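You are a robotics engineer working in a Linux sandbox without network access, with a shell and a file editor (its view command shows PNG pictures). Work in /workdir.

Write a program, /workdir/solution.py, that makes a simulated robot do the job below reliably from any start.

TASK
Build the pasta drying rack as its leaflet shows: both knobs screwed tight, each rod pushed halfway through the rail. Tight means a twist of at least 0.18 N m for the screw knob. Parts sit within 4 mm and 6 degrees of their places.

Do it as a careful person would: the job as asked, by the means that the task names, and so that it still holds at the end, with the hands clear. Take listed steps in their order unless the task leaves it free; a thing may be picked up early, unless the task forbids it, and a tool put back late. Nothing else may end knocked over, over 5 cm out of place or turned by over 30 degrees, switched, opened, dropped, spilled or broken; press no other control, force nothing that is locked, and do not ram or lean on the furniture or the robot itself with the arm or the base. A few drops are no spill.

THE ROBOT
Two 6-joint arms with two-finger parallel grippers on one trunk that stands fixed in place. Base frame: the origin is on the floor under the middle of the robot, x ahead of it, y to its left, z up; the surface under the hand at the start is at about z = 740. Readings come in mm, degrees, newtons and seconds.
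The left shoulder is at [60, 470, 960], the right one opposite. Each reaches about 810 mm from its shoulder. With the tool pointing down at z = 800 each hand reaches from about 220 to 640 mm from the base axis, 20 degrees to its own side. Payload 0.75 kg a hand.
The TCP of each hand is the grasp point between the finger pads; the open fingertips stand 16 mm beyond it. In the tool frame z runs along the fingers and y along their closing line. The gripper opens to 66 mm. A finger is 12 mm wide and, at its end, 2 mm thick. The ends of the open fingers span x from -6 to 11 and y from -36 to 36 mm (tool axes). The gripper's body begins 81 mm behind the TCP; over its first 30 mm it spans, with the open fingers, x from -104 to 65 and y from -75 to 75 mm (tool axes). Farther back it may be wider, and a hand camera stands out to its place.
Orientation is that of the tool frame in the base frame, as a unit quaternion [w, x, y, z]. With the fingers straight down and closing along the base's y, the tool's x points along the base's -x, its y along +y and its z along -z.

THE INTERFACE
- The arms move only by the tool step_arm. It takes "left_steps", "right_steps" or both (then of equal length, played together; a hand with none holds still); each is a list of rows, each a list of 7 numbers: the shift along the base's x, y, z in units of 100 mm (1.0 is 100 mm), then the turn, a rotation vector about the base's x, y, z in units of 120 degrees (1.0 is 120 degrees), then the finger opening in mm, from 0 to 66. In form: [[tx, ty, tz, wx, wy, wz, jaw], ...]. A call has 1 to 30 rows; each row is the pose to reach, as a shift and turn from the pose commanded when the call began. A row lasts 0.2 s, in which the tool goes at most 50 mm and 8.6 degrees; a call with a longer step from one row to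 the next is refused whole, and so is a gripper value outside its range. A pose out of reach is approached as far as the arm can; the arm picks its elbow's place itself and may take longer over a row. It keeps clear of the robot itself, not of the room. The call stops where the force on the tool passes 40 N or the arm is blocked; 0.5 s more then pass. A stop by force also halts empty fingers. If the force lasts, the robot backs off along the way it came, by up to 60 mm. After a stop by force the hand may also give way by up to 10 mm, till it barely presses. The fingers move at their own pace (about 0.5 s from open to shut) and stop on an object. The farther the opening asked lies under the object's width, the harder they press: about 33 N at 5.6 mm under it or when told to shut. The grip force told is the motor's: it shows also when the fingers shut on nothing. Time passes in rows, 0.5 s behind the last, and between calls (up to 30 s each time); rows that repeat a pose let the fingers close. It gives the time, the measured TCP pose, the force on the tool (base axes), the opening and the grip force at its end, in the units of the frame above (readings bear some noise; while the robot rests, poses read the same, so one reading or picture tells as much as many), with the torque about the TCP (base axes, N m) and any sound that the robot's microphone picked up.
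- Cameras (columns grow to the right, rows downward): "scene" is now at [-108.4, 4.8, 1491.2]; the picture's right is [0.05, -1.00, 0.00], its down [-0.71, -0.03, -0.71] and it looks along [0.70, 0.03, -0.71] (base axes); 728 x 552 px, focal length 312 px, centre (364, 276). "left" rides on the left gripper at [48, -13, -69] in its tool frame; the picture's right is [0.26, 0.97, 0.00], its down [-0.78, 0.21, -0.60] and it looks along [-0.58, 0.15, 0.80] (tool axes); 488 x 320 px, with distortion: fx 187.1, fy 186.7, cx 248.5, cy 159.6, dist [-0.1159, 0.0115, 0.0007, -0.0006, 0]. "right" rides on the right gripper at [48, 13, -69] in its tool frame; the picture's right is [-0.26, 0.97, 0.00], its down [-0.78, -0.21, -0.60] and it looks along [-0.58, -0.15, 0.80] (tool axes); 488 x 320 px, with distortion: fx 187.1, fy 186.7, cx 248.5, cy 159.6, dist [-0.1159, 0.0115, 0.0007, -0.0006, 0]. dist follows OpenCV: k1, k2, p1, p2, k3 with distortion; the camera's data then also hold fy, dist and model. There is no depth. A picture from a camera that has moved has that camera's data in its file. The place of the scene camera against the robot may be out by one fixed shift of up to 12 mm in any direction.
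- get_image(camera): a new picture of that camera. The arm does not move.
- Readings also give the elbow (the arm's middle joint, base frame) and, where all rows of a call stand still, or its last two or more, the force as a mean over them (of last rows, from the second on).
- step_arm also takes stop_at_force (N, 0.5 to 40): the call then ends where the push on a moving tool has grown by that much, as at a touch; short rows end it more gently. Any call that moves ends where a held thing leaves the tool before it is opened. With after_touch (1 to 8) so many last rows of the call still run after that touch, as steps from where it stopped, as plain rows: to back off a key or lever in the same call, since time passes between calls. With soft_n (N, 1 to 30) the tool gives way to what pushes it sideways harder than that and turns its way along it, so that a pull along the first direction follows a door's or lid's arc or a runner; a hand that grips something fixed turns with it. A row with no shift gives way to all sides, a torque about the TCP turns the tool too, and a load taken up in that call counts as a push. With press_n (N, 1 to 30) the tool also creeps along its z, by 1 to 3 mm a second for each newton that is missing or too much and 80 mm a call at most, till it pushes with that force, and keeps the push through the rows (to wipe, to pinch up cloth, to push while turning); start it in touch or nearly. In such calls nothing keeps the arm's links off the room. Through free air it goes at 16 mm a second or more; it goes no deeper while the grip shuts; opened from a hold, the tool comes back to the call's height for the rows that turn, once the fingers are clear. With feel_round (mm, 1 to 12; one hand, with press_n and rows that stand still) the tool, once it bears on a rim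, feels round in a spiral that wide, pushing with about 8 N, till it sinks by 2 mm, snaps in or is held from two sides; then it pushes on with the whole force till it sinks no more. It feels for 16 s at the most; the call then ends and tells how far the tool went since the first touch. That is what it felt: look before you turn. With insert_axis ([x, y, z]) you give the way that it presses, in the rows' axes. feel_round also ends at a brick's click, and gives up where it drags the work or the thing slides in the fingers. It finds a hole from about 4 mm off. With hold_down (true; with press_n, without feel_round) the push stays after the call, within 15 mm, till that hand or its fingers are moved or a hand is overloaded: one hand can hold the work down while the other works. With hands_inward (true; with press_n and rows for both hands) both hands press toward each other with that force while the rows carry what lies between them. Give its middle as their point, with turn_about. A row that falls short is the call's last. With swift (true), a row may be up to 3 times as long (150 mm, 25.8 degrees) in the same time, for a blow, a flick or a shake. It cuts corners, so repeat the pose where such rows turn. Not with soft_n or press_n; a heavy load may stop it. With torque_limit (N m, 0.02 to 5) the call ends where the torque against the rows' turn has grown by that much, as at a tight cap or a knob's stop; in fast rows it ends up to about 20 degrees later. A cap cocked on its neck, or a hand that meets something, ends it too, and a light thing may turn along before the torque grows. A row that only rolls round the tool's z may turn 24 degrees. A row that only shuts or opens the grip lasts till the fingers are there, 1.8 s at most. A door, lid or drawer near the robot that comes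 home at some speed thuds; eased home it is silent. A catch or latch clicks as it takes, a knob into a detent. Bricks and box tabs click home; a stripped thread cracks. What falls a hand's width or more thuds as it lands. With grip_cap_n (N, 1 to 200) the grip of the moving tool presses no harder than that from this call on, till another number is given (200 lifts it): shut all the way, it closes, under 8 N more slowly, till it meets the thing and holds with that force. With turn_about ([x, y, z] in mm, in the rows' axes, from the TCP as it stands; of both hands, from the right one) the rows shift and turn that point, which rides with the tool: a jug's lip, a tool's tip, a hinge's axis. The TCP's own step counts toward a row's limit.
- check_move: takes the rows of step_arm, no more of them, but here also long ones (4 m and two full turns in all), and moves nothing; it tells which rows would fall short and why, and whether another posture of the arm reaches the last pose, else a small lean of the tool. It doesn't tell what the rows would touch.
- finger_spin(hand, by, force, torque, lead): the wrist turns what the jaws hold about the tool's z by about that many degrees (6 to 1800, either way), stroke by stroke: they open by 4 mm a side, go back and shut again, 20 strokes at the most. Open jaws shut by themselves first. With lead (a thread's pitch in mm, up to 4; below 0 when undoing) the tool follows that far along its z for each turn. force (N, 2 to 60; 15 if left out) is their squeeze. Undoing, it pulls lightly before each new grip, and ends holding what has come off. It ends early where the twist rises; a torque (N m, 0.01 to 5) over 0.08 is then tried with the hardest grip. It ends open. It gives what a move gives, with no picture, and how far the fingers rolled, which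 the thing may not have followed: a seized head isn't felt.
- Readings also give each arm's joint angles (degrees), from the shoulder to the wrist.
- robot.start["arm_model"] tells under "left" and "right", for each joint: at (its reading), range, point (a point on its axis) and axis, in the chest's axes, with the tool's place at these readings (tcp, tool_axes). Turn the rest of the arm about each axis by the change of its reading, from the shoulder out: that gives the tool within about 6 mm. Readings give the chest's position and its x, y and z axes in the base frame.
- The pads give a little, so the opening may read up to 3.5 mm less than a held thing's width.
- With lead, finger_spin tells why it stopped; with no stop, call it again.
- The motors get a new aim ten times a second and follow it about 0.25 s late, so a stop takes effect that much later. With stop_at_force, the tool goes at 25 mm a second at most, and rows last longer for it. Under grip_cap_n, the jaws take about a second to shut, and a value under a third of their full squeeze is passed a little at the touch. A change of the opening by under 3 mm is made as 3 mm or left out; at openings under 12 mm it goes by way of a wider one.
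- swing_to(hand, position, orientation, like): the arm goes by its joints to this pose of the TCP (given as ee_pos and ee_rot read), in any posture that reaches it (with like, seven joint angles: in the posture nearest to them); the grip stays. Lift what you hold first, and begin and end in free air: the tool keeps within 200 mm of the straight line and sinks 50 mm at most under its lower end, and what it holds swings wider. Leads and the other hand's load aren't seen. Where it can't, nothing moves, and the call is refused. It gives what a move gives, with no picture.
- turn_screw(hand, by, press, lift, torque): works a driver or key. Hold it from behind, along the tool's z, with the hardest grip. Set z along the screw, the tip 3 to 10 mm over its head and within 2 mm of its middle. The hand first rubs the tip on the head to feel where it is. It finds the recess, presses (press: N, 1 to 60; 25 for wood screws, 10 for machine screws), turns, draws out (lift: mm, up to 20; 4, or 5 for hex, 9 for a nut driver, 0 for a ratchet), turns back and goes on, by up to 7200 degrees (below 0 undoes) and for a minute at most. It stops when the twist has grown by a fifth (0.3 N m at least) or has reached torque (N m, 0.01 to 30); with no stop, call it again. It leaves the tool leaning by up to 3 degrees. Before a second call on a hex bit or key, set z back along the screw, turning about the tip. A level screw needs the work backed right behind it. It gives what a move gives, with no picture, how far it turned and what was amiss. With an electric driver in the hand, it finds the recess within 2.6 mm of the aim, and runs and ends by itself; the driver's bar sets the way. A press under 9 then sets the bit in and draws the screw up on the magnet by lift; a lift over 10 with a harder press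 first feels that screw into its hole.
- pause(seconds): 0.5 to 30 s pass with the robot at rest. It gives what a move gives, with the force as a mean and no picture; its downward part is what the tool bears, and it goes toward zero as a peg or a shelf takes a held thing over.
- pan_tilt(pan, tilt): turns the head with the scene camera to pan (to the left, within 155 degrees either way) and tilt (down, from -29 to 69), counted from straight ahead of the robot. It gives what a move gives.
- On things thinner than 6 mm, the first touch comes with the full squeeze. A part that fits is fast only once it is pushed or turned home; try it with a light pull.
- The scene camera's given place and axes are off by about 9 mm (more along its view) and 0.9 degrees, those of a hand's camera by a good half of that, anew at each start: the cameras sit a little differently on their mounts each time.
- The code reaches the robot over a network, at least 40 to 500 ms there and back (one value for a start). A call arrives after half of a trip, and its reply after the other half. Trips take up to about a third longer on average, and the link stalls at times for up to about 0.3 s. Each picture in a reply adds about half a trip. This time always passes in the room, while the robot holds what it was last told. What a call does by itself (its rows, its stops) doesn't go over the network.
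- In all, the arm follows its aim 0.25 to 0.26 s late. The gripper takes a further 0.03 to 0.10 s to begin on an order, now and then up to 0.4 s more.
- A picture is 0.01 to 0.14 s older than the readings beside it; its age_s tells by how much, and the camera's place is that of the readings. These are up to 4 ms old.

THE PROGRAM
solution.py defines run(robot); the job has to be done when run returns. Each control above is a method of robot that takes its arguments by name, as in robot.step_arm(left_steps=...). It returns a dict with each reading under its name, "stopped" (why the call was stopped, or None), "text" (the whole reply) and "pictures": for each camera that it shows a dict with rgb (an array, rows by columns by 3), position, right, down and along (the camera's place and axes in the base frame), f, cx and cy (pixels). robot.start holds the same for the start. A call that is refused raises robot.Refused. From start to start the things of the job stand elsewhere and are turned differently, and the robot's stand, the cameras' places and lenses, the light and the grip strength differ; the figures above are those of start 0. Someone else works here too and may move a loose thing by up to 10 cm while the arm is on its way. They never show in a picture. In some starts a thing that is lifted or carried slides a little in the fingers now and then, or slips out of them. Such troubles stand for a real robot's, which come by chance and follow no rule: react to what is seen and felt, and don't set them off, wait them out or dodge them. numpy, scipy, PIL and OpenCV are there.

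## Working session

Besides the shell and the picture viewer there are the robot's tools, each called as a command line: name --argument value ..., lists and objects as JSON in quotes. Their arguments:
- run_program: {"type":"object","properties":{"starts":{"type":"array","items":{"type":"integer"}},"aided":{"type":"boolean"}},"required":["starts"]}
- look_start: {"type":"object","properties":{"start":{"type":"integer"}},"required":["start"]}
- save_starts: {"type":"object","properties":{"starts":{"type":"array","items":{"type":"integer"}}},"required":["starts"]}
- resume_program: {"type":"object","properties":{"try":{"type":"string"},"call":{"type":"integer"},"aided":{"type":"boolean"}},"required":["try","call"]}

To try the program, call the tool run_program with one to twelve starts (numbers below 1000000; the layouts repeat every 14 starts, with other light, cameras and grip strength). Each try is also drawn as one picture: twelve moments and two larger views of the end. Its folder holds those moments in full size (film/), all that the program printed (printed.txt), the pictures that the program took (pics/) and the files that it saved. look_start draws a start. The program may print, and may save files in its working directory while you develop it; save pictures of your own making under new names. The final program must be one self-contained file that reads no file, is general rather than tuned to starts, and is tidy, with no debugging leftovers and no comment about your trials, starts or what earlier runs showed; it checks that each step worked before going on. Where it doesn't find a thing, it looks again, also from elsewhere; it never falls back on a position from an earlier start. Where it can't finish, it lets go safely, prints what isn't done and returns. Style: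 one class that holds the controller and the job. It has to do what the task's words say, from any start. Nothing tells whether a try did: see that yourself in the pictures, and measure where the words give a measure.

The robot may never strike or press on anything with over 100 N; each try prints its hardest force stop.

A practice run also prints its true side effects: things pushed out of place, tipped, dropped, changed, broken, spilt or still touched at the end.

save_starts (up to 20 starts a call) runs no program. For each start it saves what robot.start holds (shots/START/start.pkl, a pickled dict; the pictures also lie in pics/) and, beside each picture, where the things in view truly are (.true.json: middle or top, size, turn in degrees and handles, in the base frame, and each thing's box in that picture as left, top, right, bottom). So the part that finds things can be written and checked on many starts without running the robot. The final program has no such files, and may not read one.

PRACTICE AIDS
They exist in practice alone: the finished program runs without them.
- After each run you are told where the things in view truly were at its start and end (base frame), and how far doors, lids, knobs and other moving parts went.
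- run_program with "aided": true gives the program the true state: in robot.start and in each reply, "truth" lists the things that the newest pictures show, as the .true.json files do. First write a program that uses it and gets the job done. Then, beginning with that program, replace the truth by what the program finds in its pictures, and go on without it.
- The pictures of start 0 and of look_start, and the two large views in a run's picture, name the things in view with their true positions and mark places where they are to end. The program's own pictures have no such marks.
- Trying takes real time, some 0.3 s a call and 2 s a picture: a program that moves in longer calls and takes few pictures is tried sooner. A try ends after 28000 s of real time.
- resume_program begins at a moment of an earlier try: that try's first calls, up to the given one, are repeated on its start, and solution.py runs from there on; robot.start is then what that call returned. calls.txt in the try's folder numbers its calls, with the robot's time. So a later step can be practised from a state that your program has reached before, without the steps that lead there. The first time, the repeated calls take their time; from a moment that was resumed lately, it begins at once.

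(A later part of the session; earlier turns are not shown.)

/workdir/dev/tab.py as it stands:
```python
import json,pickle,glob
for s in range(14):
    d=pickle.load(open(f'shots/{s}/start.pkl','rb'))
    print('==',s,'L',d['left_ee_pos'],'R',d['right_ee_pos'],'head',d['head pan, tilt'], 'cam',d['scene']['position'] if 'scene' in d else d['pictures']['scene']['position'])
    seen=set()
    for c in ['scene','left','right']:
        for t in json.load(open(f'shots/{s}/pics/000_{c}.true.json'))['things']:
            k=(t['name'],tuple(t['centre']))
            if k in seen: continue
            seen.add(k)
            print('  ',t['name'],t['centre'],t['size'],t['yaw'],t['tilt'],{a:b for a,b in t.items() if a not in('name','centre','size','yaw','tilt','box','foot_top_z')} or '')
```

```bash
cd /workdir && cat src/c_move.py src/d_job.py
```

```text
    # ------------------------------------------------------------ moving

    def reach(self, hand, T):
        """The readings at which the tool truly has the pose(s) T; NaN where it can't."""
        stand = self.nodes[hand + " stand"].T @ pose(-SHOULDER[hand])
        true = joint_angles(hand, inv(stand) @ T @ inv(self.nodes[hand].T))
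        q = 2 * true - self.true_angles(hand, np.nan_to_num(true))
        within = ((q > JOINT_RANGE[:, 0]) & (q < JOINT_RANGE[:, 1])).all(-1, keepdims=True)
        return np.where(within, q, np.nan)

    def load(self, hand):
        """Balls that cover what a hand holds, in its tool frame."""
        for name in self.parts():
            node = self.nodes[name]
            if node.parent == hand:
                balls = SHAPES[node.kind].balls
                return np.c_[carry(node.T, balls[:, :3]), balls[:, 3]]
        return None

    def obstacles(self, hand, ignore=()):
        names = [n for n in self.parts() if n not in ignore and self.nodes[n].parent != hand]
        return self.boxes(names) + [box for n, box in self.fixtures.items() if n not in ignore]

    def clearance(self, hand, q, boxes, opening=None, load=None, partner=True):
        """The free space round an arm at joint angles q. Its body also stays above low clutter."""
        balls = self.balls(hand, q, opening, load)[..., 5:, :]
        centres, radii = balls[..., :3], balls[..., 3]
        free = centres[..., 2] - TABLE - np.where(radii >= 20, 30, -8)
        for T, half in boxes:
            outside = np.abs((centres - T[:3, 3]) @ T[:3, :3]) - half
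            free = np.minimum(free, np.linalg.norm(np.maximum(outside, 0), axis=-1))
        if partner:
            other = self.balls(OTHER[hand])
            squared = (centres**2).sum(-1)[..., None] - 2 * centres @ other[:, :3].T + (other[:, :3]**2).sum(-1)
            free = np.minimum(free, (np.sqrt(np.abs(squared)) - other[:, 3]).min(-1) - 12)
        return (free - radii).min(-1)

    @staticmethod
    def effort(dq):
        """Roughly the seconds that a change of the joint angles takes."""
        return np.linalg.norm(dq * [1, 1, 0.8, 0.9, 0.9, 0.9], axis=-1) / 35

    def route(self, hand, goal, ignore=()):
        """A path of joint angles to the goal that keeps clear of everything, or None."""
        start, boxes, load = self.q[hand], self.obstacles(hand, ignore), self.load(hand)
        ends = self.clearance(hand, np.array([start, goal]), boxes, load=load)
        options = [np.array([start, goal])]
        for size in self.rng.uniform(0.1, 1, 400)**1.5:
            at = [[0.5], [0, 1], [0.2, 0.8], [0], [1]][self.rng.integers(5)]
            lift = np.array([0, -35, -12, 0, 0, 0]) * self.rng.uniform(0.3, 1.3, 6)
            via = start + np.outer(at, goal - start)
            via += size * (lift + self.rng.normal(size=via.shape) * [14, 8, 14, 12, 15, 15])
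            options.append(np.vstack([start, np.clip(via, *JOINT_RANGE.T), goal]))
        for corners in sorted(options, key=lambda c: self.effort(np.diff(c, axis=0)).sum()):
            path = np.vstack([np.linspace(a, b, int(self.effort(b - a) / 0.07) + 2)[1:]
                              for a, b in zip(corners, corners[1:])])
            gone = np.cumsum(self.effort(np.diff(path, axis=0, prepend=start[None])))
            need = np.minimum(25, np.minimum(ends[0] + 25 * gone, ends[1] + 25 * (gone[-1] - gone))) - 4
            if all((self.clearance(hand, path[k], boxes, load=load) >= need[k]).all()
                   for k in (np.s_[::4], np.s_[:])):
                return path
        return None

    def lag(self, hand, q, heading):
        """How far the soft joints rest from their aim, having last moved in these directions."""
        load = loads(hand, q)
        return (SAG * load - (2 * heading - 1) * (FRICTION + LOAD_FRICTION * np.abs(load))
                + self.trim[hand][heading, np.arange(6)])

    def send(self, hand, poses, **options):
        """Plays commanded poses as rows; tells whether they all ran."""
        while len(poses):
            start = self.aim[hand]
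            turns = Rotation.from_matrix(poses[:30, :3, :3] @ start[:3, :3].T).as_rotvec() / DEG
            n = np.r_[np.linalg.norm(turns, axis=1) > 160, True].argmax()
            rows = np.c_[(poses[:n, :3, 3] - start[:3, 3]) / 100, turns[:n] / 120, np.full(n, self.jaw[hand])]
            self.read(self.robot.step_arm(**{hand + "_steps": rows.tolist()}, **options))
            self.aim[hand], poses = poses[n - 1], poses[n:]
            if self.reply["stopped"]:
                self.aim[hand] = tool_pose(hand, self.q[hand])
                return False
        return True

    def drive(self, hand, path, pace=44.0, free=True):
        """Follows joint angles at a pace (mm a row), aiming ahead of the joints' friction."""
        heading, passed, aims = self.heading[hand], self.q[hand], []
        for q in path:
            turned = np.abs(q - passed) > [0.06, 0.12, 0.15, 0.2, 0.2, 0.2]
            heading, passed = np.where(turned, q > passed, heading), np.where(turned, q, passed)
            aims.append(q - self.lag(hand, q, heading))
        self.heading[hand] = heading
        aims, wanted = tool_pose(hand, np.array(aims)), tool_pose(hand, np.vstack([self.q[hand], path]))
        rows, last, mark = [], self.aim[hand], 0
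        for k, aim in enumerate(aims):
            if k + 1 < len(aims):
                distance, angle = gap(last, aims[k + 1])
                if distance < 46 and angle < 8 and gap(wanted[mark], wanted[k + 2])[0] < pace:
                    continue
            d = twist(inv(last) @ aim)
            n = int(max(np.linalg.norm(d[:3]) / 46, np.linalg.norm(d[3:]) / 8)) + 1
            rows += list(last @ nudge(np.outer(np.arange(1, n + 1) / n, d)))
            last, mark = aim, k + 1
        if not self.send(hand, np.array(rows + [last])):
            return False
        if free:
            self.trim[hand][heading, np.arange(6)] += 0.6 * np.clip(self.q[hand] - path[-1], -1, 1)
        return True

    def travel(self, hand, goal, ignore=()):
        """Goes to joint angles by a free path, sending the other arm home if it is in the way."""
        path = self.route(hand, goal, ignore)
        if path is None and self.load(OTHER[hand]) is None:
            self.go_home(OTHER[hand])
            path = self.route(hand, goal, ignore)
        if path is None or not self.drive(hand, path):
            raise Setback(f"the {hand} arm found no free way")

    def go_home(self, hand):
        path = self.route(hand, HOME)
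        if path is None or not self.drive(hand, path):
            raise Setback(f"the {hand} arm found no free way home")

    def glide(self, hand, goal, pace=10.0, free=True):
        """Moves the tool in a straight line to a true pose."""
        start = self.where(hand)
        d = twist(inv(start) @ goal)
        n = int(max(np.linalg.norm(d[:3]) / min(pace, 10), np.linalg.norm(d[3:]) / 2)) + 1
        path = self.reach(hand, start @ nudge(np.outer(np.arange(1, n + 1) / n, d)))
        path = path[~np.isnan(path[:, 0])]
        return len(path) > 0 and self.drive(hand, path, pace, free)

    def settle(self, hand, goal, within=(1.0, 1.0, 2.0), tries=4):
        """Corrects the tool's pose till it is so near the goal along the base's axes."""
        for _ in range(tries):
            T = self.where(hand)
            if (np.abs(goal[:3, 3] - T[:3, 3]) < within).all() and gap(T, goal)[1] < 0.8:
                return
            self.glide(hand, goal)

    def set_jaw(self, hand, opening):
        self.jaw[hand] = opening
        self.send(hand, np.array([self.aim[hand]]))

    def viewpoints(self, hand, points, distance, elevation, margin, weights=1.0, ignore=()):
        """Random free postures for looking at points, and the share of them that each one shows."""
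        n, centre = 1500, points.mean(0)
        R = (about(Z, self.rng.uniform(-180, 180, n)) @ about(Y, 90 + self.rng.uniform(*elevation, n))
             @ about(Z, self.rng.uniform(-180, 180, n)))
        sight = about(Y, -self.rng.uniform(8, 28, n))[:, :3, 2] * self.rng.uniform(*distance, (n, 1))
        mount = self.nodes[hand + " camera"].T
        q = self.reach(hand, pose(centre) @ R @ pose(-sight - mount[:3, 3]))
        q = q[~np.isnan(q[:, 0])]
        q = q[np.argsort(self.effort(q - self.q[hand]))][:250]
        q = q[self.clearance(hand, q, self.obstacles(hand), OPEN) > margin][:120]
        boxes = self.boxes([n for n in self.parts() if n not in ignore])
        other, shares = self.balls(OTHER[hand]), []
        for T, balls in zip(self.true_links(hand, q)[:, 6] @ mount, self.balls(hand, q, OPEN)):
            shown = in_picture(self.lens[hand], carry(inv(T), points), 20)
            shown &= ~hidden(points, T[:3, 3], boxes, np.vstack([balls, other]))
            shares.append(np.average(shown, weights=weights * np.ones(len(points))))
        return q, np.array(shares)

    def visit(self, hand, q, scores):
        """Goes to the best of these postures that there is a way to."""
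        for k in np.argsort(-scores)[:4]:
            path = self.route(hand, q[k])
            if path is not None:
                return self.drive(hand, path)
        return False

    # ------------------------------------------------------------ getting to know the scene

    def wake_up(self):
        """Lifts both hands and takes them out of the head camera's way."""
        for hand in HANDS:
            self.aim[hand] = tool_pose(hand, self.q[hand])
            rise = np.linspace(0, max(1, 1080 - self.aim[hand][2, 3]), 5)[1:]
            self.send(hand, pose(np.outer(rise, Z)) @ self.aim[hand])
        for hand in HANDS:
            self.swing(hand, HOME)
        self.read(self.robot.pan_tilt(pan=4, tilt=50))

    def swing(self, hand, q):
        """Goes by the joints to a posture; afterwards the commanded pose is known exactly."""
        T = tool_pose(hand, q)
        *xyz, w = Rotation.from_matrix(T[:3, :3]).as_quat().tolist()
        self.read(self.robot.swing_to(hand=hand, position=T[:3, 3].tolist(), orientation=[w, *xyz],
                                      like=np.insert(q, 2, 0).tolist()))
        self.aim[hand] = tool_pose(hand, self.q[hand]) if self.reply["stopped"] else T

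    def enter(self, kind, views, lies):
        """Searches pictures for the parts of a kind that are still missing."""
        missing = [n for n in (f"{kind} {k + 1}" for k in range(SHAPES[kind].count)) if n not in self.parts()]
        for name, T in zip(missing, self.search(kind, views, len(missing), lies) if missing else []):
            self.add(name, None, T, self.resting(T, 4, 0.5 if kind == "rod" else 0.05), kind)

    def tour(self, hand, points, weights, distance, stops, visited):
        """Looks at points from postures that differ much, which calibrates the arm."""
        views = []
        for _ in range(stops):
            q, shares = self.viewpoints(hand, points, distance, (40, 90), 35, weights)
            novelty = np.min([self.effort(q - old) for old in visited], 0)
            if self.visit(hand, q, shares + 0.2 * np.minimum(novelty, 2.5) - 0.03 * self.effort(q - self.q[hand])):
                visited.append(self.q[hand])
                views.append(self.look(hand))
        return views

    def survey(self):
        """Finds all the parts, and calibrates arms and cameras on them."""
        self.fixtures["unknown"] = (pose((600, 0, TABLE)), np.array([400, 1000, 250]))
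        views = [self.photo("scene")]
        self.enter("base", views, SHAPES["base"].lies)
        self.track(views[0], self.parts())
        visited = {hand: [HOME] for hand in HANDS}
        for hand in HANDS:
            self.look(hand)
            base = carry(self.where("base 1"), SHAPES["base"].inside) + 15 * Z
            table = lattice(np.arange(300, 750, 80), SIDE[hand] * np.arange(80, 500, 80), [TABLE + 20])
            weights = np.r_[np.full(len(base), 2), np.ones(len(table))]
            views += self.tour(hand, np.vstack([base, table]), weights, (380, 520), 2, visited[hand])
            self.go_home(hand)
        for kind in SHAPES:
            self.enter(kind, views, SHAPES[kind].lies[:1])
            if kind == "rod" and self.parts("rod"):
                rods = np.array([self.where(n) for n in self.parts("rod")])
                self.fixtures["rod rest"] = (pose(rods[:, :3, 3].mean(0) - 9 * Z - rods[0, :3, 3]) @ rods[0],
                                             np.array([78, 112, 9]))
        self.look("scene")
        del self.fixtures["unknown"]
        for side in (-1, 1):
            far = max([720] + [carry(self.where(n), SHAPES[self.nodes[n].kind].inside)[:, 0].max()
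                               for n in self.parts() if side * self.where(n)[1, 3] > 0])
            self.fixtures[f"back {side}"] = (pose((far + 250, 500 * side, TABLE)), np.array([200, 500, 290]))
        for hand in HANDS:
            points = carry(self.where("base 1"), SHAPES["base"].inside) + 15 * Z
            self.tour(hand, points, 1.0, (220, 340), 3, visited[hand])
            self.go_home(hand)

    def run(self):
        self.wake_up()
        self.survey()


def run(robot):
    PastaRack(robot).run()
```

```bash
cd /workdir && cat dev/harness.py dev/off.py dev/build.py dev/mont.py
```

```text
# ================= dev harness
import pickle as _pk, time as _time, base64 as _b64, traceback as _tb, copy as _copy
np.set_printoptions(suppress=True,linewidth=250,precision=1)
_LOG=open('log.txt','w')
def log(*a):
    print(*a,file=_LOG); _LOG.flush()
class _Robot:
    def __init__(s,r): s.r=r; s.n=_CALL0; s.start=r.start; s.Refused=r.Refused; s.truth=None
    def __getattr__(s,k):
        f=getattr(s.r,k)
        def g(**kw):
            s.n+=1; r=f(**kw)
            if k=='get_image': s.pic=r['pictures'][kw['camera']]; s.truth=r.get('truth')
            else:
                odd=[l for l in r['text'].split('\n') if not l.startswith(('time','left_','right_','chest','head','left joints','right joints'))]
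                if odd or r.get('stopped'): log(f'   #{s.n} {k} TEXT',odd)
            return r
        return g
_SKIP=('robot','photos','moves')
class Dev(PastaRack):
    def state(s): return _pk.dumps({k:({a:b for a,b in v.items() if a not in('pictures','truth')} if k=='reply' else v) for k,v in s.__dict__.items() if k not in _SKIP})
    def mark(s,tag):
        log(f'== CHECKPOINT {tag} call {s.robot.n} t={s.reply["time"]}'); open(f'ck_{s.robot.n}.pkl','wb').write(s.state())
    def photo(s,camera):
        st=s.state(); v=super().photo(camera); v.camera=camera; v.n=s.robot.n
        pic=dict(s.robot.pic); pic['rgb']=cv2.imencode('.png',pic['rgb'])[1]
        _pk.dump(dict(camera=camera,state=st,pic=pic,truth=s.robot.truth),open(f'ph_{v.n:03d}.pkl','wb')); return v
    def track(s,view,names):
        before={n:s.where(n) for n in names}; T0=view.T
        r=super().track(view,names); _pk.dump((view.T,view.balls,r),open(f'fit_{view.n:03d}.pkl','wb'))
        log(f' #{view.n} look {view.camera} dcam',twist(inv(T0)@view.T),' '.join(f"{n.replace(' ','')}:{x.matched}/{x.shown}{'' if x.seen else '!'}"+(f"({gap(before[n],s.where(n))[0]:.1f}mm,{gap(before[n],s.where(n))[1]:.1f}d)" if max(gap(before[n],s.where(n)))>.7 else '') for n,x in r.items() if x.shown))
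        return r
    def drive(s,hand,path,*a,**k):
        q0=s.q[hand]; t0=s.reply['time']; r=super().drive(hand,path,*a,**k); q=s.q[hand]
        e=s.where(hand)[:3,3]-s.true_links(hand,path[-1])[6,:3,3]
        s.moves.append((hand,q0,path[-1],q,joint_angles(hand,s.aim[hand]),s.heading[hand].copy(),k.get('free',a[1] if len(a)>1 else True)))
        log(f' #{s.robot.n} drive {hand} t={s.reply["time"]} ({s.reply["time"]-t0:.1f}) at',s.where(hand)[:3,3],'err',e,'dq',q-path[-1],'F',s.reply[hand+'_wrist_force'],'w',s.opening[hand],'' if r else 'STOPPED')
        return r
    def search(s,kind,views,count,lies):
        t=_time.time(); r=super().search(kind,views,count,lies); log(f' search {kind} {len(r)}/{count} in {_time.time()-t:.1f}s',*[twist(T)[[0,1,2,5]] for T in r]); return r
def _wrap(name):
    f=getattr(PastaRack,name)
    def g(s,*a,**k):
        s.mark(name+' '+' '.join(x for x in a if isinstance(x,str))); return f(s,*a,**k)
    setattr(Dev,name,g)
for _n in _MARKS:
    if hasattr(PastaRack,_n): _wrap(_n)
def run(robot):
    t=_time.time(); r=_Robot(robot)
    if _STATE:
        d=Dev.__new__(Dev); d.__dict__.update(_pk.loads(_b64.b64decode(_STATE))); d.robot=r
    else: d=Dev(r)
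    d.moves=[]
    try: _main(d)
    except Exception: log(_tb.format_exc()); print(_tb.format_exc()[-600:])
    d.mark('end'); _pk.dump(d.moves,open('moves.pkl','wb'))
    for n in d.parts(): log(n,twist(d.where(n)))
    print('real',round(_time.time()-t),'cpu',round(_time.process_time()))
# offline helpers
import pickle, json, glob, time, os
D=os.path.dirname(os.path.abspath(__file__))
exec(''.join(open(f).read() for f in sorted(glob.glob(D+'/../src/[a-z]_*.py'))))
np.set_printoptions(suppress=True,linewidth=220,precision=2)
class Fake:
    def __init__(s,start): s.start=start
    def get_image(s,camera): return {'pictures':{camera:s.pic}}
def start_of(s): return pickle.load(open(f'{D}/../shots/{s}/start.pkl','rb'))
KIND={'slate base':'base','square post':'post','drilled rail':'rail','screw knob':'knob','drying rod':'rod'}
def truth_parts(things):
    out=[]
    for t in things:
        k=KIND.get(t['name'])
        if not k: continue
        c=t['centre']; z={'rail':752,'rod':758}.get(k,740)
        out.append((k,pose([c[0],c[1],z],[0,0,t['yaw']+(90 if k=='rod' else 0)])))
    return out
def truth_of(s): return truth_parts(json.load(open(f'{D}/../shots/{s%14}/pics/000_scene.true.json'))['things'])
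def overlay(view,res,z=2,balls=False):
    im=np.clip(view.image*200,0,255).astype(np.uint8); im=cv2.resize(im,None,fx=z,fy=z,interpolation=cv2.INTER_CUBIC)
    for f in res.values():
        if not f.shown: continue
        for uv,g in zip(f.uv,f.good): cv2.circle(im,tuple(int(v) for v in (uv+.5)*z),1,((0,255,0) if getattr(f,'seen',1) else (0,200,255)) if g else (255,0,0),-1)
    if balls:
        P=carry(inv(view.T),view.balls[:,:3])
        for p,r in zip(P,view.balls[:,3]):
            if p[2]<=r*.5: continue
            u=unit(p); a=unit(np.cross(u,[0,1,0.01])); b=np.cross(u,a); d=np.linalg.norm(p)
            if d<=r: continue
            t=np.linspace(0,2*np.pi,40)[:,None]; c=u*np.sqrt(d*d-r*r)+r*(np.cos(t)*a+np.sin(t)*b)
            ok=c[:,2]>.3*np.linalg.norm(c,axis=1)
            if ok.sum()>2: cv2.polylines(im,[((project(view.lens,c[ok])+.5)*z).astype(np.int32)],False,(0,150,255),1)
    return im
def grid(ims,cols,path):
    from PIL import Image
    h=max(i.shape[0] for i in ims);w=max(i.shape[1] for i in ims)
    W=np.zeros((h*((len(ims)+cols-1)//cols),w*cols,3),np.uint8)
    for k,i in enumerate(ims): W[k//cols*h:k//cols*h+i.shape[0],k%cols*w:k%cols*w+i.shape[1]]=i
    Image.fromarray(W).save(path)
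# build.py [exp.py] [checkpoint.pkl]  -> solution.py with dev harness;  build.py final -> clean
import sys,glob,base64,os,re
R=os.path.dirname(os.path.abspath(__file__))+'/..'
src=''.join(open(f).read() for f in sorted(glob.glob(R+'/src/[a-z]_*.py')))
if sys.argv[1:]!=['final']:
    exp=[a for a in sys.argv[1:] if a.endswith('.py')]; ck=[a for a in sys.argv[1:] if a.endswith('.pkl')]
    src+=f"\n_STATE={base64.b64encode(open(ck[0],'rb').read()) if ck else None!r}\n_CALL0={int(re.findall(r'ck_(\d+)',ck[0])[0]) if ck else 0}\n_MARKS='survey move_base fetch insert tighten relocate recover verify'.split()\n"
    src+=open(R+'/dev/harness.py').read()+(open(exp[0]).read() if exp else '\ndef _main(d): d.run()\n')
open(R+'/solution.py','w').write(src); compile(src,'s','exec')
import sys,glob
from PIL import Image, ImageDraw
def mont(files,out,cols=2,scale=2,rot=False):
    ims=[Image.open(f).convert('RGB') for f in files]
    w=max(i.width for i in ims); h=max(i.height for i in ims)
    w=int(w*scale);h=int(h*scale)
    W=Image.new('RGB',(w*cols,h*((len(ims)+cols-1)//cols)))
    for k,(im,f) in enumerate(zip(ims,files)):
        if rot: im=im.rotate(180)
        im=im.resize((int(im.width*scale),int(im.height*scale)),Image.BICUBIC)
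        ImageDraw.Draw(im).text((4,4),f.split('/')[-1],fill=(255,0,0))
        W.paste(im,((k%cols)*w,(k//cols)*h))
    W.save(out)
if __name__=='__main__':
    a=sys.argv[1:]
    mont(a[4:],a[0],int(a[1]),float(a[2]),a[3]=='1')
```

```bash
cd /workdir && python3 dev/build.py && python3 dev/tab.py | head -80
```

```text
== 0 L [424.0, 422.4, 1045.1] R [384.9, -626.6, 942.0] head [2.8, 45.1] cam [-108.4    4.8 1491.2]
   slate base [381.0, 98.0, 760.0] [310.0, 110.0, 40.0] 124.0 0 
   square post [473.0, -149.0, 832.0] [26.0, 26.0, 185.0] -120.0 0 
   square post [626.0, -43.0, 832.0] [26.0, 26.0, 185.0] -69.0 0 
   drilled rail [549.0, -213.0, 752.0] [296.0, 26.0, 24.0] -179.0 0 
   drying rod [476.0, 519.0, 758.0] [12.0, 12.0, 220.0] -80.0 90 
   drying rod [481.0, 489.0, 758.0] [12.0, 12.0, 220.0] -80.0 90 
   drying rod [487.0, 460.0, 758.0] [12.0, 12.0, 220.0] -80.0 90 
   drying rod [492.0, 430.0, 758.0] [12.0, 12.0, 220.0] -80.0 90 
   drying rod [497.0, 401.0, 758.0] [12.0, 12.0, 220.0] -80.0 90 
   drying rod [502.0, 371.0, 758.0] [12.0, 12.0, 220.0] -80.0 90 
   drying rod [508.0, 342.0, 758.0] [12.0, 12.0, 220.0] -80.0 90 
   screw knob [580.0, -296.0, 754.0] [32.0, 32.0, 28.0] -12.0 0 
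   screw knob [588.0, 80.0, 754.0] [32.0, 32.0, 28.0] 60.0 0 
   icing nozzle [457.0, -525.0, 760.0] [22.0, 22.0, 40.0] -90.0 0 
   cookie press caddy [500.0, -720.0, 754.0] [300.0, 100.0, 28.0] -90.0 0 
   icing nozzle [445.0, -470.0, 760.0] [22.0, 22.0, 40.0] -90.0 0 
== 1 L [346.1, 234.5, 1049.8] R [349.3, -58.6, 1023.1] head [5.8, 50.2] cam [-114.8    9.2 1482.8]
   slate base [463.0, 88.0, 760.0] [310.0, 110.0, 40.0] 156.0 0 
   square post [703.0, -42.0, 832.0] [26.0, 26.0, 185.0] -110.0 0 
   square post [541.0, -119.0, 832.0] [26.0, 26.0, 185.0] -89.0 0 
   drilled rail [637.0, -245.0, 752.0] [296.0, 26.0, 24.0] 178.0 0 
   drying rod [461.0, 451.0, 758.0] [12.0, 12.0, 220.0] -126.0 90 
   drying rod [443.0, 427.0, 758.0] [12.0, 12.0, 220.0] -126.0 90 
   drying rod [426.0, 403.0, 758.0] [12.0, 12.0, 220.0] -126.0 90 
   drying rod [408.0, 378.0, 758.0] [12.0, 12.0, 220.0] -126.0 90 
   drying rod [391.0, 354.0, 758.0] [12.0, 12.0, 220.0] -126.0 90 
   drying rod [373.0, 330.0, 758.0] [12.0, 12.0, 220.0] -126.0 90 
   drying rod [356.0, 305.0, 758.0] [12.0, 12.0, 220.0] -126.0 90 
   screw knob [365.0, -157.0, 754.0] [32.0, 32.0, 28.0] 149.0 0 
   screw knob [483.0, -140.0, 754.0] [32.0, 32.0, 28.0] 166.0 0 
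   rod rest [409.0, 380.0, 749.0] [220.0, 152.0, 18.0] -126.0 0 
   icing nozzle [445.0, -360.0, 760.0] [22.0, 22.0, 40.0] -90.0 0 
== 2 L [328.0, 134.4, 999.3] R [328.6, -132.2, 1030.0] head [11.1, 50.5] cam [-116.4   17.8 1482.4]
   slate base [473.0, -69.0, 760.0] [310.0, 110.0, 40.0] 176.0 0 
   square post [579.0, -178.0, 832.0] [26.0, 26.0, 185.0] -87.0 0 
   square post [698.0, -142.0, 832.0] [26.0, 26.0, 185.0] -91.0 0 
   drilled rail [671.0, -256.0, 752.0] [296.0, 26.0, 24.0] -4.0 0 
   drying rod [383.0, 453.0, 758.0] [12.0, 12.0, 220.0] -71.0 90 
   drying rod [393.0, 425.0, 758.0] [12.0, 12.0, 220.0] -71.0 90 
   drying rod [402.0, 397.0, 758.0] [12.0, 12.0, 220.0] -71.0 90 
   drying rod [412.0, 368.0, 758.0] [12.0, 12.0, 220.0] -71.0 90 
   drying rod [421.0, 340.0, 758.0] [12.0, 12.0, 220.0] -71.0 90 
   drying rod [431.0, 311.0, 758.0] [12.0, 12.0, 220.0] -71.0 90 
   drying rod [441.0, 283.0, 758.0] [12.0, 12.0, 220.0] -71.0 90 
   screw knob [424.0, 46.0, 754.0] [32.0, 32.0, 28.0] 103.0 0 
   screw knob [324.0, -195.0, 754.0] [32.0, 32.0, 28.0] -35.0 0 
   rod rest [411.0, 370.0, 749.0] [220.0, 152.0, 18.0] -71.0 0 
   icing nozzle [445.0, -410.0, 760.0] [22.0, 22.0, 40.0] -90.0 0 
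   icing nozzle [457.0, -465.0, 760.0] [22.0, 22.0, 40.0] -90.0 0 
== 3 L [345.3, 236.7, 1077.9] R [350.3, -55.0, 983.8] head [4.9, 42.9] cam [-106.3    8.5 1495.2]
   slate base [562.0, 112.0, 760.0] [310.0, 110.0, 40.0] -3.0 0 
   square post [575.0, -182.0, 832.0] [26.0, 26.0, 185.0] -95.0 0 
   square post [673.0, -115.0, 832.0] [26.0, 26.0, 185.0] -114.0 0 
   drilled rail [666.0, -366.0, 752.0] [296.0, 26.0, 24.0] -29.0 0 
   drying rod [520.0, 418.0, 758.0] [12.0, 12.0, 220.0] -54.0 90 
   drying rod [538.0, 394.0, 758.0] [12.0, 12.0, 220.0] -54.0 90 
   drying rod [556.0, 370.0, 758.0] [12.0, 12.0, 220.0] -54.0 90 
   drying rod [574.0, 346.0, 758.0] [12.0, 12.0, 220.0] -54.0 90 
   drying rod [591.0, 322.0, 758.0] [12.0, 12.0, 220.0] -54.0 90 
   drying rod [609.0, 298.0, 758.0] [12.0, 12.0, 220.0] -54.0 90 
   drying rod [627.0, 274.0, 758.0] [12.0, 12.0, 220.0] -54.0 90 
   screw knob [440.0, -116.0, 754.0] [32.0, 32.0, 28.0] -142.0 0 
   screw knob [386.0, -11.0, 754.0] [32.0, 32.0, 28.0] 37.0 0 
   rod rest [573.0, 347.0, 749.0] [220.0, 152.0, 18.0] -54.0 0 
== 4 L [376.2, 324.7, 982.9] R [375.8, -650.4, 1034.8] head [9.5, 52.5] cam [-118.5   14.8 1479.2]
   slate base [429.0, 209.0, 760.0] [310.0, 110.0, 40.0] 179.0 0 
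   square post [554.0, -115.0, 832.0] [26.0, 26.0, 185.0] -128.0 0 
   square post [723.0, -77.0, 832.0] [26.0, 26.0, 185.0] -102.0 0 
   drilled rail [644.0, -297.0, 752.0] [296.0, 26.0, 24.0] -164.0 0 
   drying rod [480.0, 490.0, 758.0] [12.0, 12.0, 220.0] -87.0 90 
   drying rod [481.0, 460.0, 758.0] [12.0, 12.0, 220.0] -87.0 90 
   drying rod [483.0, 430.0, 758.0] [12.0, 12.0, 220.0] -87.0 90 
   drying rod [485.0, 400.0, 758.0] [12.0, 12.0, 220.0] -87.0 90 
   drying rod [487.0, 370.0, 758.0] [12.0, 12.0, 220.0] -87.0 90 
   drying rod [488.0, 340.0, 758.0] [12.0, 12.0, 220.0] -87.0 90 
   drying rod [490.0, 310.0, 758.0] [12.0, 12.0, 220.0] -87.0 90 
   screw knob [333.0, -202.0, 754.0] [32.0, 32.0, 28.0] -53.0 0 
   screw knob [616.0, -168.0, 754.0] [32.0, 32.0, 28.0] -70.0 0 
   rod rest [485.0, 402.0, 749.0] [220.0, 152.0, 18.0] -87.0 0 
```

run_program --starts '[0,3,7,11]'

```text
start 0: the program ran to its end; ended at 69 s after 33 calls; force stops 0; side effects: none; picture: runs/008_start0/film.png
truly, at the start (base frame, mm): slate base middle [381.0, 98.0, 760.0], turned 124.0 degrees; square post middle [473.0, -149.0, 832.0], turned -120.0 degrees; square post middle [626.0, -43.0, 832.0], turned -69.0 degrees; drilled rail middle [549.0, -213.0, 752.0], turned -179.0 degrees; drying rod middle [476.0, 519.0, 758.0], turned -80.0 degrees; drying rod middle [481.0, 489.0, 758.0], turned -80.0 degrees; drying rod middle [487.0, 460.0, 758.0], turned -80.0 degrees; drying rod middle [492.0, 430.0, 758.0], turned -80.0 degrees; drying rod middle [497.0, 401.0, 758.0], turned -80.0 degrees; drying rod middle [502.0, 371.0, 758.0], turned -80.0 degrees; drying rod middle [508.0, 342.0, 758.0], turned -80.0 degrees; screw knob middle [580.0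, -296.0, 754.0], turned -12.0 degrees; screw knob middle [588.0, 80.0, 754.0], turned 60.0 degrees; icing nozzle middle [457.0, -525.0, 760.0], turned -90.0 degrees; cookie press caddy middle [500.0, -720.0, 754.0], turned -90.0 degrees; icing nozzle middle [445.0, -470.0, 760.0], turned -90.0 degrees
truly, at the end (base frame, mm): slate base middle [381.0, 98.0, 760.0], turned 124.0 degrees; square post middle [473.0, -149.0, 832.0], turned -120.0 degrees; square post middle [626.0, -43.0, 832.0], turned -69.0 degrees; drilled rail middle [549.0, -213.0, 752.0], turned -179.0 degrees; drying rod middle [476.0, 519.0, 758.0], turned -80.0 degrees; drying rod middle [481.0, 489.0, 758.0], turned -80.0 degrees; drying rod middle [487.0, 460.0, 758.0], turned -80.0 degrees; drying rod middle [492.0, 430.0, 758.0], turned -80.0 degrees; drying rod middle [497.0, 401.0, 758.0], turned -80.0 degrees; drying rod middle [502.0, 371.0, 758.0], turned -80.0 degrees; drying rod middle [508.0, 342.0, 758.0], turned -80.0 degrees; screw knob middle [580.0, -296.0, 754.0], turned -12.0 degrees; screw knob middle [588.0, 80.0, 754.0], turned 60.0 degrees; icing nozzle middle [457.0, -415.0, 760.0], turned -90.0 degrees; icing nozzle middle [445.0, -470.0, 760.0], turned -90.0 degrees; icing nozzle middle [445.0, -360.0, 760.0], turned -90.0 degrees
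real 87 cpu 16

start 3: the program ran to its end; ended at 79 s after 35 calls; force stops 0; side effects: none; picture: runs/008_start3/film.png
truly, at the start (base frame, mm): slate base middle [562.0, 112.0, 760.0], turned -3.0 degrees; square post middle [575.0, -182.0, 832.0], turned -95.0 degrees; square post middle [673.0, -115.0, 832.0], turned -114.0 degrees; drilled rail middle [666.0, -366.0, 752.0], turned -29.0 degrees; drying rod middle [520.0, 418.0, 758.0], turned -54.0 degrees; drying rod middle [538.0, 394.0, 758.0], turned -54.0 degrees; drying rod middle [556.0, 370.0, 758.0], turned -54.0 degrees; drying rod middle [574.0, 346.0, 758.0], turned -54.0 degrees; drying rod middle [591.0, 322.0, 758.0], turned -54.0 degrees; drying rod middle [609.0, 298.0, 758.0], turned -54.0 degrees; drying rod middle [627.0, 274.0, 758.0], turned -54.0 degrees; screw knob middle [440.0, -116.0, 754.0], turned -142.0 degrees; screw knob middle [386.0, -11.0, 754.0], turned 37.0 degrees; rod rest middle [573.0, 347.0, 749.0], turned -54.0 degrees
truly, at the end (base frame, mm): slate base middle [562.0, 112.0, 760.0], turned -3.0 degrees; square post middle [575.0, -182.0, 832.0], turned -95.0 degrees; square post middle [673.0, -115.0, 832.0], turned -114.0 degrees; drilled rail middle [666.0, -366.0, 752.0], turned -29.0 degrees; drying rod middle [520.0, 418.0, 758.0], turned -54.0 degrees; drying rod middle [538.0, 394.0, 758.0], turned -54.0 degrees; drying rod middle [556.0, 370.0, 758.0], turned -54.0 degrees; drying rod middle [574.0, 346.0, 758.0], turned -54.0 degrees; drying rod middle [591.0, 322.0, 758.0], turned -54.0 degrees; drying rod middle [609.0, 298.0, 758.0], turned -54.0 degrees; drying rod middle [627.0, 274.0, 758.0], turned -54.0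 degrees; screw knob middle [440.0, -116.0, 754.0], turned -142.0 degrees; screw knob middle [386.0, -11.0, 754.0], turned 37.0 degrees; icing nozzle middle [495.0, -460.0, 760.0], turned -90.0 degrees
real 98 cpu 17

start 7: the program ran to its end; ended at 80 s after 35 calls; force stops 0; side effects: none; picture: runs/008_start7/film.png
truly, at the start (base frame, mm): slate base middle [374.0, 171.0, 760.0], turned -93.0 degrees; square post middle [483.0, -61.0, 832.0], turned -120.0 degrees; square post middle [713.0, 98.0, 832.0], turned -83.0 degrees; drilled rail middle [447.0, -162.0, 752.0], turned -11.0 degrees; drying rod middle [477.0, 555.0, 758.0], turned -87.0 degrees; drying rod middle [478.0, 525.0, 758.0], turned -87.0 degrees; drying rod middle [479.0, 495.0, 758.0], turned -87.0 degrees; drying rod middle [481.0, 465.0, 758.0], turned -87.0 degrees; drying rod middle [482.0, 435.0, 758.0], turned -87.0 degrees; drying rod middle [483.0, 405.0, 758.0], turned -87.0 degrees; drying rod middle [485.0, 375.0, 758.0], turned -87.0 degrees; screw knob middle [500.0, 34.0, 754.0], turned -113.0 degrees; screw knob middle [507.0, 263.0, 754.0], turned 32.0 degrees; icing nozzle middle [445.0, -260.0, 760.0], turned -90.0 degrees; rod rest middle [480.0, 467.0, 749.0], turned -87.0 degrees; icing nozzle middle [457.0, -315.0, 760.0], turned -90.0 degrees
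truly, at the end (base frame, mm): slate base middle [374.0, 171.0, 760.0], turned -93.0 degrees; square post middle [483.0, -61.0, 832.0], turned -120.0 degrees; square post middle [713.0, 98.0, 832.0], turned -83.0 degrees; drilled rail middle [447.0, -162.0, 752.0], turned -11.0 degrees; drying rod middle [477.0, 555.0, 758.0], turned -87.0 degrees; drying rod middle [478.0, 525.0, 758.0], turned -87.0 degrees; drying rod middle [479.0, 495.0, 758.0], turned -87.0 degrees; drying rod middle [481.0, 465.0, 758.0], turned -87.0 degrees; drying rod middle [482.0, 435.0, 758.0], turned -87.0 degrees; drying rod middle [483.0, 405.0, 758.0], turned -87.0 degrees; drying rod middle [485.0, 375.0, 758.0], turned -87.0 degrees; screw knob middle [500.0, 34.0, 754.0], turned -113.0 degrees; screw knob middle [507.0, 263.0, 754.0], turned 32.0 degrees; icing nozzle middle [445.0, -370.0, 760.0], turned -90.0 degrees; icing nozzle middle [457.0, -425.0, 760.0], turned -90.0 degrees; icing nozzle middle [457.0, -315.0, 760.0], turned -90.0 degrees
real 102 cpu 19

start 11: the program ran to its end; ended at 74 s after 34 calls; force stops 0; side effects: none; picture: runs/008_start11/film.png
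truly, at the start (base frame, mm): slate base middle [474.0, 68.0, 760.0], turned 121.0 degrees; square post middle [547.0, -131.0, 832.0], turned -87.0 degrees; square post middle [653.0, -128.0, 832.0], turned -62.0 degrees; drilled rail middle [493.0, -279.0, 752.0], turned -5.0 degrees; drying rod middle [473.0, 473.0, 758.0], turned -65.0 degrees; drying rod middle [486.0, 445.0, 758.0], turned -65.0 degrees; drying rod middle [499.0, 418.0, 758.0], turned -65.0 degrees; drying rod middle [511.0, 391.0, 758.0], turned -65.0 degrees; drying rod middle [524.0, 364.0, 758.0], turned -65.0 degrees; drying rod middle [536.0, 336.0, 758.0], turned -65.0 degrees; drying rod middle [549.0, 309.0, 758.0], turned -65.0 degrees; screw knob middle [431.0, -163.0, 754.0], turned 126.0 degrees; screw knob middle [626.0, -186.0, 754.0], turned 5.0 degrees; rod rest middle [510.0, 392.0, 749.0], turned -65.0 degrees; pasta rack leaflet middle [804.0, 262.0, 873.0], turned -84.0 degrees
truly, at the end (base frame, mm): slate base middle [474.0, 68.0, 760.0], turned 121.0 degrees; square post middle [547.0, -131.0, 832.0], turned -87.0 degrees; square post middle [653.0, -128.0, 832.0], turned -62.0 degrees; drilled rail middle [493.0, -279.0, 752.0], turned -5.0 degrees; drying rod middle [473.0, 473.0, 758.0], turned -65.0 degrees; drying rod middle [486.0, 445.0, 758.0], turned -65.0 degrees; drying rod middle [499.0, 418.0, 758.0], turned -65.0 degrees; drying rod middle [511.0, 391.0, 758.0], turned -65.0 degrees; drying rod middle [524.0, 364.0, 758.0], turned -65.0 degrees; drying rod middle [536.0, 336.0, 758.0], turned -65.0 degrees; drying rod middle [549.0, 309.0, 758.0], turned -65.0 degrees; screw knob middle [431.0, -163.0, 754.0], turned 126.0 degrees; screw knob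 middle [626.0, -186.0, 754.0], turned 5.0 degrees; icing nozzle middle [457.0, -415.0, 760.0], turned -90.0 degrees; icing nozzle middle [445.0, -470.0, 760.0], turned -90.0 degrees; icing nozzle middle [445.0, -360.0, 760.0], turned -90.0 degrees
real 97 cpu 19
```

```bash
cd /workdir && cat runs/008_start0/log.txt; cat runs/008_start7/log.txt
```

```text
== CHECKPOINT survey  call 5 t=6.7
 search base 1/1 in 1.3s [388.6  99.7 740.  124.1]
 #6 look scene dcam [ 1.1 -0.8 -6.2  0.  -0.   0.1] base1:205/230
 #7 look left dcam [ 0.4 -9.1 -2.8  1.2  0.7  3.3] base1:78/114(1.6mm,0.3d)
 #8 drive left t=10.5 (3.8) at [ 269.4  239.1 1148.3] err [ 0.4 -1.1  1.6] dq [ 0.1  0.2 -0.4  0.   0.1  0.2] F [-2.4, 2.4, -4.1] w 66.1 
 #9 look left dcam [ 0.4 13.3  6.6  1.5 -0.2  1.5] base1:202/221(3.7mm,0.2d)
 #10 drive left t=14.0 (3.5) at [ 304.3  297.5 1131.4] err [ 1.  -1.1 -0.2] dq [ 0.   0.3 -0.2  0.2  0.  -0.2] F [4.8, -1.8, 4.0] w 66.1 
 #11 look left dcam [-2.8 -2.4 -1.6 -0.   0.1 -1. ] base1:201/221(2.1mm,0.1d)
 #12 drive left t=18.4 (4.4) at [ 351.2  423.9 1177.5] err [-0.3  0.5 -0.1] dq [-0.   0.2 -0.2 -0.1  0.4 -0.1] F [-4.4, 0.6, -6.8] w 66.1 
 #13 look right dcam [ 8.  -0.8 12.1  0.2 -1.6  4.2] base1:93/93(0.8mm,0.0d)
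 #14 drive right t=21.1 (2.7) at [ 300.  -117.6 1146.2] err [-1.2 -0.2  0.9] dq [ 0.2 -0.1 -0.1 -0.2  0.2  0.4] F [-5.3, -9.7, -8.2] w 66.1 
 #15 look right dcam [-2.1  4.1  0.2 -0.1 -0.2  0.1] base1:184/220(1.1mm,0.0d)
 #16 drive right t=23.2 (2.1) at [ 158.8  -63.8 1062.2] err [ 0.   1.1 -2.5] dq [-0.1  0.4 -0.2  0.1  0.  -0.2] F [0.3, 11.3, 3.3] w 66.1 
 #17 look right dcam [-0.8  0.7  2.6  0.3 -0.   0.1] base1:180/219
 #18 drive right t=26.6 (3.4) at [ 363.4 -412.9 1173. ] err [ 1.6  0.7 -1.3] dq [ 0.2  0.4 -0.1 -0.2 -0.   0. ] F [5.6, 0.5, 4.0] w 66.1 
 search rail 1/1 in 3.0s [ 549.4 -211.3  752.     0.5]
 search post 2/2 in 2.9s [627.3 -41.8 740.  109.2] [ 473.9 -145.9  740.   -29.6]
 search rod 7/7 in 5.1s [ 505.3  403.3  758.  -170.4] [ 510.6  373.3  758.  -170.3] [516.1 343.4 758.    8.8] [500.5 433.4 758.    9.9] [494.6 462.9 758.    9.5] [ 489.7  492.6  758.  -170.1] [ 481.4  521.7  758.  -170.1]
 search knob 2/2 in 5.2s [590.2  80.9 740.    4.1] [ 579.1 -294.6  740.   -95.5]
 #19 look scene dcam [ 2.   6.8 -2.   0.5 -0.1  0.3] base1:209/230(1.5mm,0.2d) rail1:107/112 post1:99/106(1.9mm,0.1d) post2:83/107(0.8mm,0.7d) rod1:93/96(1.7mm,0.2d) rod2:92/96(2.3mm,0.5d) rod3:93/96(2.1mm,1.0d) rod4:96/96(1.7mm,0.2d) rod5:93/96 rod6:93/96 rod7:90/96(3.4mm,0.5d) knob1:51/60(1.3mm,0.0d) knob2:53/63
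 #20 drive left t=42.2 (15.6) at [414.6 209.6 997.8] err [-1.4  0.7 -0.4] dq [ 0.  -0.   0.1 -0.   0.3 -0.2] F [-6.3, 5.3, -1.9] w 66.1 
 #21 look left dcam [ 8.8 -1.7  1.1  0.8 -0.2  0.8] base1:196/220 rail1:70/98 post2:86/106 knob1:19/31 knob2:58/66(1.3mm,0.0d)
 #22 drive left t=44.6 (2.4) at [449.1 152.3 990. ] err [ 0.7  0.4 -0.7] dq [-0.1 -0.1  0.4 -0.1 -0.5  0.3] F [-8.8, 7.7, -2.9] w 66.1 
 #23 look left dcam [ 0.3  0.4  1.4 -0.2 -0.3  0. ] base1:145/220 rail1:41/56 post1:98/106(0.1mm,1.4d) knob1:46/58
 #24 drive left t=46.8 (2.2) at [ 398.5  159.3 1020.6] err [ 0.2 -0.8 -0.9] dq [ 0.   0.1  0.1  0.1 -0.3 -0.2] F [7.8, -7.1, 2.8] w 66.1 
 #25 look left dcam [-0.2 -0.1  0.6 -0.  -0.   0. ] base1:169/220 rail1:87/112 post1:40/41 post2:84/106 knob2:52/65
 #26 drive left t=52.9 (6.1) at [ 363.   422.  1170.6] err [-0.4  0.7 -0.1] dq [-0.  -0.1  0.1 -0.1 -0.   0.2] F [5.6, -1.0, 4.8] w 66.1 
 #27 drive right t=56.2 (3.3) at [389.3 -42.8 918. ] err [0.8 0.3 0.3] dq [ 0.1 -0.  -0.1 -0.3 -0.2  0.2] F [-5.0, -6.5, 0.5] w 66.1 
 #28 look right dcam [-1.   1.7  3.7 -0.   0.2 -0.4] base1:174/186 post1:48/48(0.3mm,0.9d) rod1:11/53! rod2:11/54! rod3:46/96 rod4:12/52! rod5:11/52! rod6:13/53! rod7:51/53 knob1:10/10
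 #29 drive right t=61.1 (4.9) at [ 290.8   32.8 1006.1] err [ 0.8 -0.2  1.4] dq [-0.1 -0.1 -0.   0.1 -0.1  0. ] F [0.1, 0.1, -4.3] w 66.1 
 #30 look right dcam [ 0.4  5.9  3.2  0.3  0.3 -0.2] base1:183/220 rail1:31/33 post2:17/17 rod1:56/82 rod2:73/86 rod3:85/96 rod4:36/78 rod5:20/74! rod6:14/70! rod7:33/38(0.8mm,0.1d) knob1:14/25
 #31 drive right t=64.7 (3.6) at [ 361.    12.1 1014.5] err [ 0.1 -0.1 -1. ] dq [-0.2 -0.2  0.5  0.5 -0.3 -0.3] F [-7.7, -12.9, -4.9] w 66.1 
 #32 look right dcam [ 0.5  0.3 -0.1  0.2 -0.   0. ] base1:182/220 post1:99/106 rod1:24/86! rod2:41/80 rod3:56/76 rod4:25/96! rod5:16/96! rod6:13/96! rod7:38/56 knob1:39/61
 #33 drive right t=69.0 (4.3) at [ 358.1 -413.  1174.1] err [-0.1 -0.7 -0.2] dq [-0.1  0.1 -0.1  0.   0.3  0.1] F [5.1, 2.0, 5.0] w 66.1 
== CHECKPOINT end call 33 t=69.0
base 1 [384.9 100.5 740.   -0.    0.  123.8]
rail 1 [ 550.4 -211.7  752.     0.    -0.     0.6]
post 1 [629.5 -42.6 740.   -0.    0.  109.9]
post 2 [ 475.7 -146.9  740.    -0.    -0.   -29.4]
rod 1 [ 502.6  403.   758.2   -0.5   -0.  -170.1]
rod 2 [ 506.9  372.5  758.5   -0.7   -0.1 -169.7]
rod 3 [513.5 343.9 757.8  -0.    0.4  10. ]
rod 4 [497.8 432.5 758.2  -0.    0.4  10. ]
rod 5 [493.6 462.8 758.   -0.    0.2   9.9]
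rod 6 [ 488.6  492.4  758.    -0.4   -0.  -170.1]
rod 7 [ 483.7  522.8  757.2    0.1    0.  -170.6]
knob 1 [591.4  81.  740.    0.    0.    3.9]
knob 2 [ 580.6 -294.7  740.     0.     0.   -95.5]
   #2 step_arm TEXT ['right hand out of reach, approached as far as the arm can: row 1 (row 1: the arm is stretched; short by 24.0 mm and 0.0 degrees)']
== CHECKPOINT survey  call 5 t=7.8
 search base 1/1 in 1.6s [381.  162.9 740.  -91.9]
 #6 look scene dcam [ 2.3 -1.9 -4.7 -0.1 -0.1  0.3] base1:204/230
 #7 look left dcam [-4.5  0.3 11.3 -1.4 -0.7  0.1] base1:53/55(0.8mm,0.1d)
 #8 drive left t=12.3 (4.5) at [ 180.2  364.9 1066.2] err [ 2.2  0.2 -0.4] dq [-0.6  0.4 -0.   0.1 -0.2 -0.6] F [3.2, -0.1, 5.5] w 65.9 
 #9 look left dcam [-0.9  1.5 -9.8 -1.3  0.4  0.5] base1:198/218(1.1mm,0.1d)
 #10 drive left t=15.4 (3.1) at [ 163.5  267.9 1077. ] err [-1.9  0.3  1. ] dq [ 0.5 -0.3 -0.   0.1  0.2  0.5] F [1.0, 5.3, -5.2] w 65.9 
 #11 look left dcam [3.  2.6 1.5 0.  0.7 0.8] base1:193/219(0.8mm,0.1d)
 #12 drive left t=18.4 (3.0) at [ 364.7  411.3 1182.2] err [ 2.3 -0.3  1.7] dq [ 0.1  0.6 -0.9 -0.2  0.5 -0.1] F [-6.8, -0.1, -6.7] w 65.9 
 #13 look right dcam [ 0.3  3.8  1.3  1.7 -0.3 -0.5] base1:79/79(1.4mm,0.3d)
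 #14 drive right t=21.4 (3.0) at [ 201.1 -212.9 1074.1] err [-0.8  1.7 -2.6] dq [ 0.5  0.5  0.1 -0.3 -0.1  0.5] F [2.5, 5.1, 4.1] w 65.9 
 #15 look right dcam [-15.2   5.1   5.2   0.8  -1.4   0.4] base1:182/218(2.2mm,0.6d)
 #16 drive right t=24.0 (2.6) at [ 335.7 -107.  1132. ] err [2.  0.1 2.4] dq [-0.2  0.4 -1.1  0.1  0.4 -0.4] F [-6.6, -8.5, -7.5] w 65.9 
 #17 look right dcam [ 0.8 -0.3  0.4 -0.1 -0.3 -0.2] base1:211/220
 #18 drive right t=27.3 (3.3) at [ 351.6 -425.2 1175. ] err [-1.7 -0.1  0.1] dq [-0.  -0.3  0.3  0.1  0.  -0.1] F [6.2, 1.8, 6.5] w 65.9 
 search rail 1/1 in 3.9s [ 447.5 -169.   752.   -11.1]
 search post 2/2 in 6.3s [484.5 -66.5 740.  -30.5] [717.6  90.9 740.   97.2]
 search rod 7/7 in 6.7s [ 490.7  366.   758.  -178.7] [ 489.1  400.4  758.  -177.5] [486.8 429.1 758.    2.9] [ 485.2  459.2  758.  -177.4] [ 482.9  550.2  758.  -176.7] [483.8 518.8 758.    3.2] [ 483.2  489.3  758.  -177.2]
 search knob 2/2 in 4.1s [500.9  27.2 740.  116.1] [511.5 257.9 740.   56.1]
 #19 look scene dcam [ 1.5  7.3 -2.3  0.5 -0.1 -0.1] base1:207/230 rail1:119/124 post1:105/106(0.7mm,0.5d) post2:104/107(0.6mm,1.2d) rod1:94/96(3.1mm,1.4d) rod2:95/96(1.4mm,0.2d) rod3:94/96 rod4:94/96(1.6mm,0.4d) rod5:93/96(0.5mm,1.0d) rod6:93/96(1.2mm,0.8d) rod7:96/96(1.6mm,0.4d) knob1:53/63 knob2:37/61(1.6mm,0.0d)
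 #20 drive left t=45.0 (17.7) at [ 349.2  212.4 1003.7] err [-2.5  1.   1. ] dq [ 0.2 -0.7  0.8 -0.  -0.4  0.2] F [-2.8, 5.0, -0.3] w 65.9 
 #21 look left dcam [ 7.6  1.6 -2.9  0.  -0.1 -0.2] base1:173/203 rail1:82/97 post1:83/106 post2:18/18(0.9mm,0.2d) rod1:91/96 rod2:69/72 rod3:51/52 rod4:34/34 rod7:13/17 knob1:49/59 knob2:49/58
 #22 drive left t=47.6 (2.6) at [399.4 291.3 974.5] err [-0.3 -0.2 -0.5] dq [ 0.1  0.1  0.  -0.1  0.   0. ] F [9.1, -4.2, 1.7] w 65.9 
 #23 look left dcam [ 0.4 -1.  -0.8 -0.2  0.   0.2] base1:184/220 rail1:94/109 post1:84/106 post2:15/16 rod1:73/78 rod2:48/50 rod3:27/28 knob1:52/61 knob2:49/53
 #24 drive left t=51.3 (3.7) at [421.6 335.6 940.4] err [ 1.5  3.  -1.1] dq [-0.4  0.4 -0.4 -0.2  0.4  0.3] F [-8.9, 0.0, -0.9] w 65.9 
 #25 look left dcam [ 1.4 -1.9  0.5  0.  -0.  -0. ] base1:166/185 rail1:43/66 post1:33/34 post2:58/61 rod1:43/51 rod2:49/54 rod3:57/60 rod4:65/67 rod7:12/12 knob1:48/64 knob2:29/31
 #26 drive left t=54.9 (3.6) at [ 368.2  412.3 1175.8] err [ 1.9  1.1 -1.5] dq [-0.3  0.4 -0.1  0.  -0.  -0.1] F [1.5, 0.2, -4.2] w 65.9 
 #27 drive right t=58.5 (3.6) at [362.  -51.5 898.9] err [ 0.7 -3.4  2.4] dq [-0.3 -0.8  0.7 -0.1 -0.3  0.1] F [-0.9, -1.3, 2.2] w 65.9 
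 #28 look right dcam [-7.6  0.6  2.8 -0.3  0.4 -0. ] base1:181/220 post1:16/17 post2:21/22 rod1:39/84 rod2:10/51! rod3:13/51! rod4:11/51! rod5:46/46 rod6:13/51! rod7:13/51! knob2:29/65!
 #29 drive right t=62.6 (4.1) at [375.5 -38.7 893.5] err [2.7 2.6 1.5] dq [-0.2  0.4 -1.  -0.8  0.6  0.9] F [5.2, 6.4, -3.5] w 65.9 
 #30 look right dcam [-0.8  0.8  0.4 -0.  -0.1 -0.1] base1:168/210 post1:9/14! post2:41/41 rod1:38/83 rod2:8/47! rod3:9/47! rod4:9/47! rod5:38/38 rod6:3/38! rod7:8/46! knob1:7/23! knob2:24/66!
 #32 drive right t=70.0 (7.4) at [223.3 124.6 960.5] err [-1.4 -1.4 -6.4] dq [ 0.1  0.2  0.7 -0.2 -0.3 -0.2] F [1.1, -10.4, -0.4] w 65.9 
 #33 look right dcam [ 0.2  0.1 -0.9  0.3  0.2  0. ] base1:182/219 rail1:93/97 post1:49/49 rod1:82/96 knob1:31/49 knob2:28/62
 #35 drive right t=80.0 (10.0) at [ 357.7 -420.4 1174.7] err [0.6 3.6 1.1] dq [ 0.3  0.2 -0.4  0.5  0.1 -0.3] F [5.4, 1.8, 4.4] w 65.9 
== CHECKPOINT end call 35 t=80.0
base 1 [377.5 165.1 740.    0.   -0.1 -93. ]
rail 1 [ 447.8 -168.7  752.    -0.    -0.   -11.1]
post 1 [484.9 -67.  740.   -0.   -0.  -30.5]
post 2 [716.   90.5 740.   -0.    0.   95.4]
rod 1 [ 489.6  369.   757.7   -0.5   -0.  -177.7]
rod 2 [ 488.2  399.1  757.6   -0.     0.  -177.7]
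rod 3 [487.1 429.1 757.9  -0.    0.3   2.3]
rod 4 [ 486.2  459.3  758.1   -0.7   -0.  -177.6]
rod 5 [ 483.3  549.8  758.    -0.3   -0.  -177.8]
rod 6 [483.8 519.6 758.   -0.    0.3   2.4]
rod 7 [ 484.8  489.2  758.    -0.6   -0.  -177.5]
knob 1 [501.5  28.5 740.    0.   -0.  116.1]
knob 2 [510.3 257.  740.    0.    0.   56. ]
```

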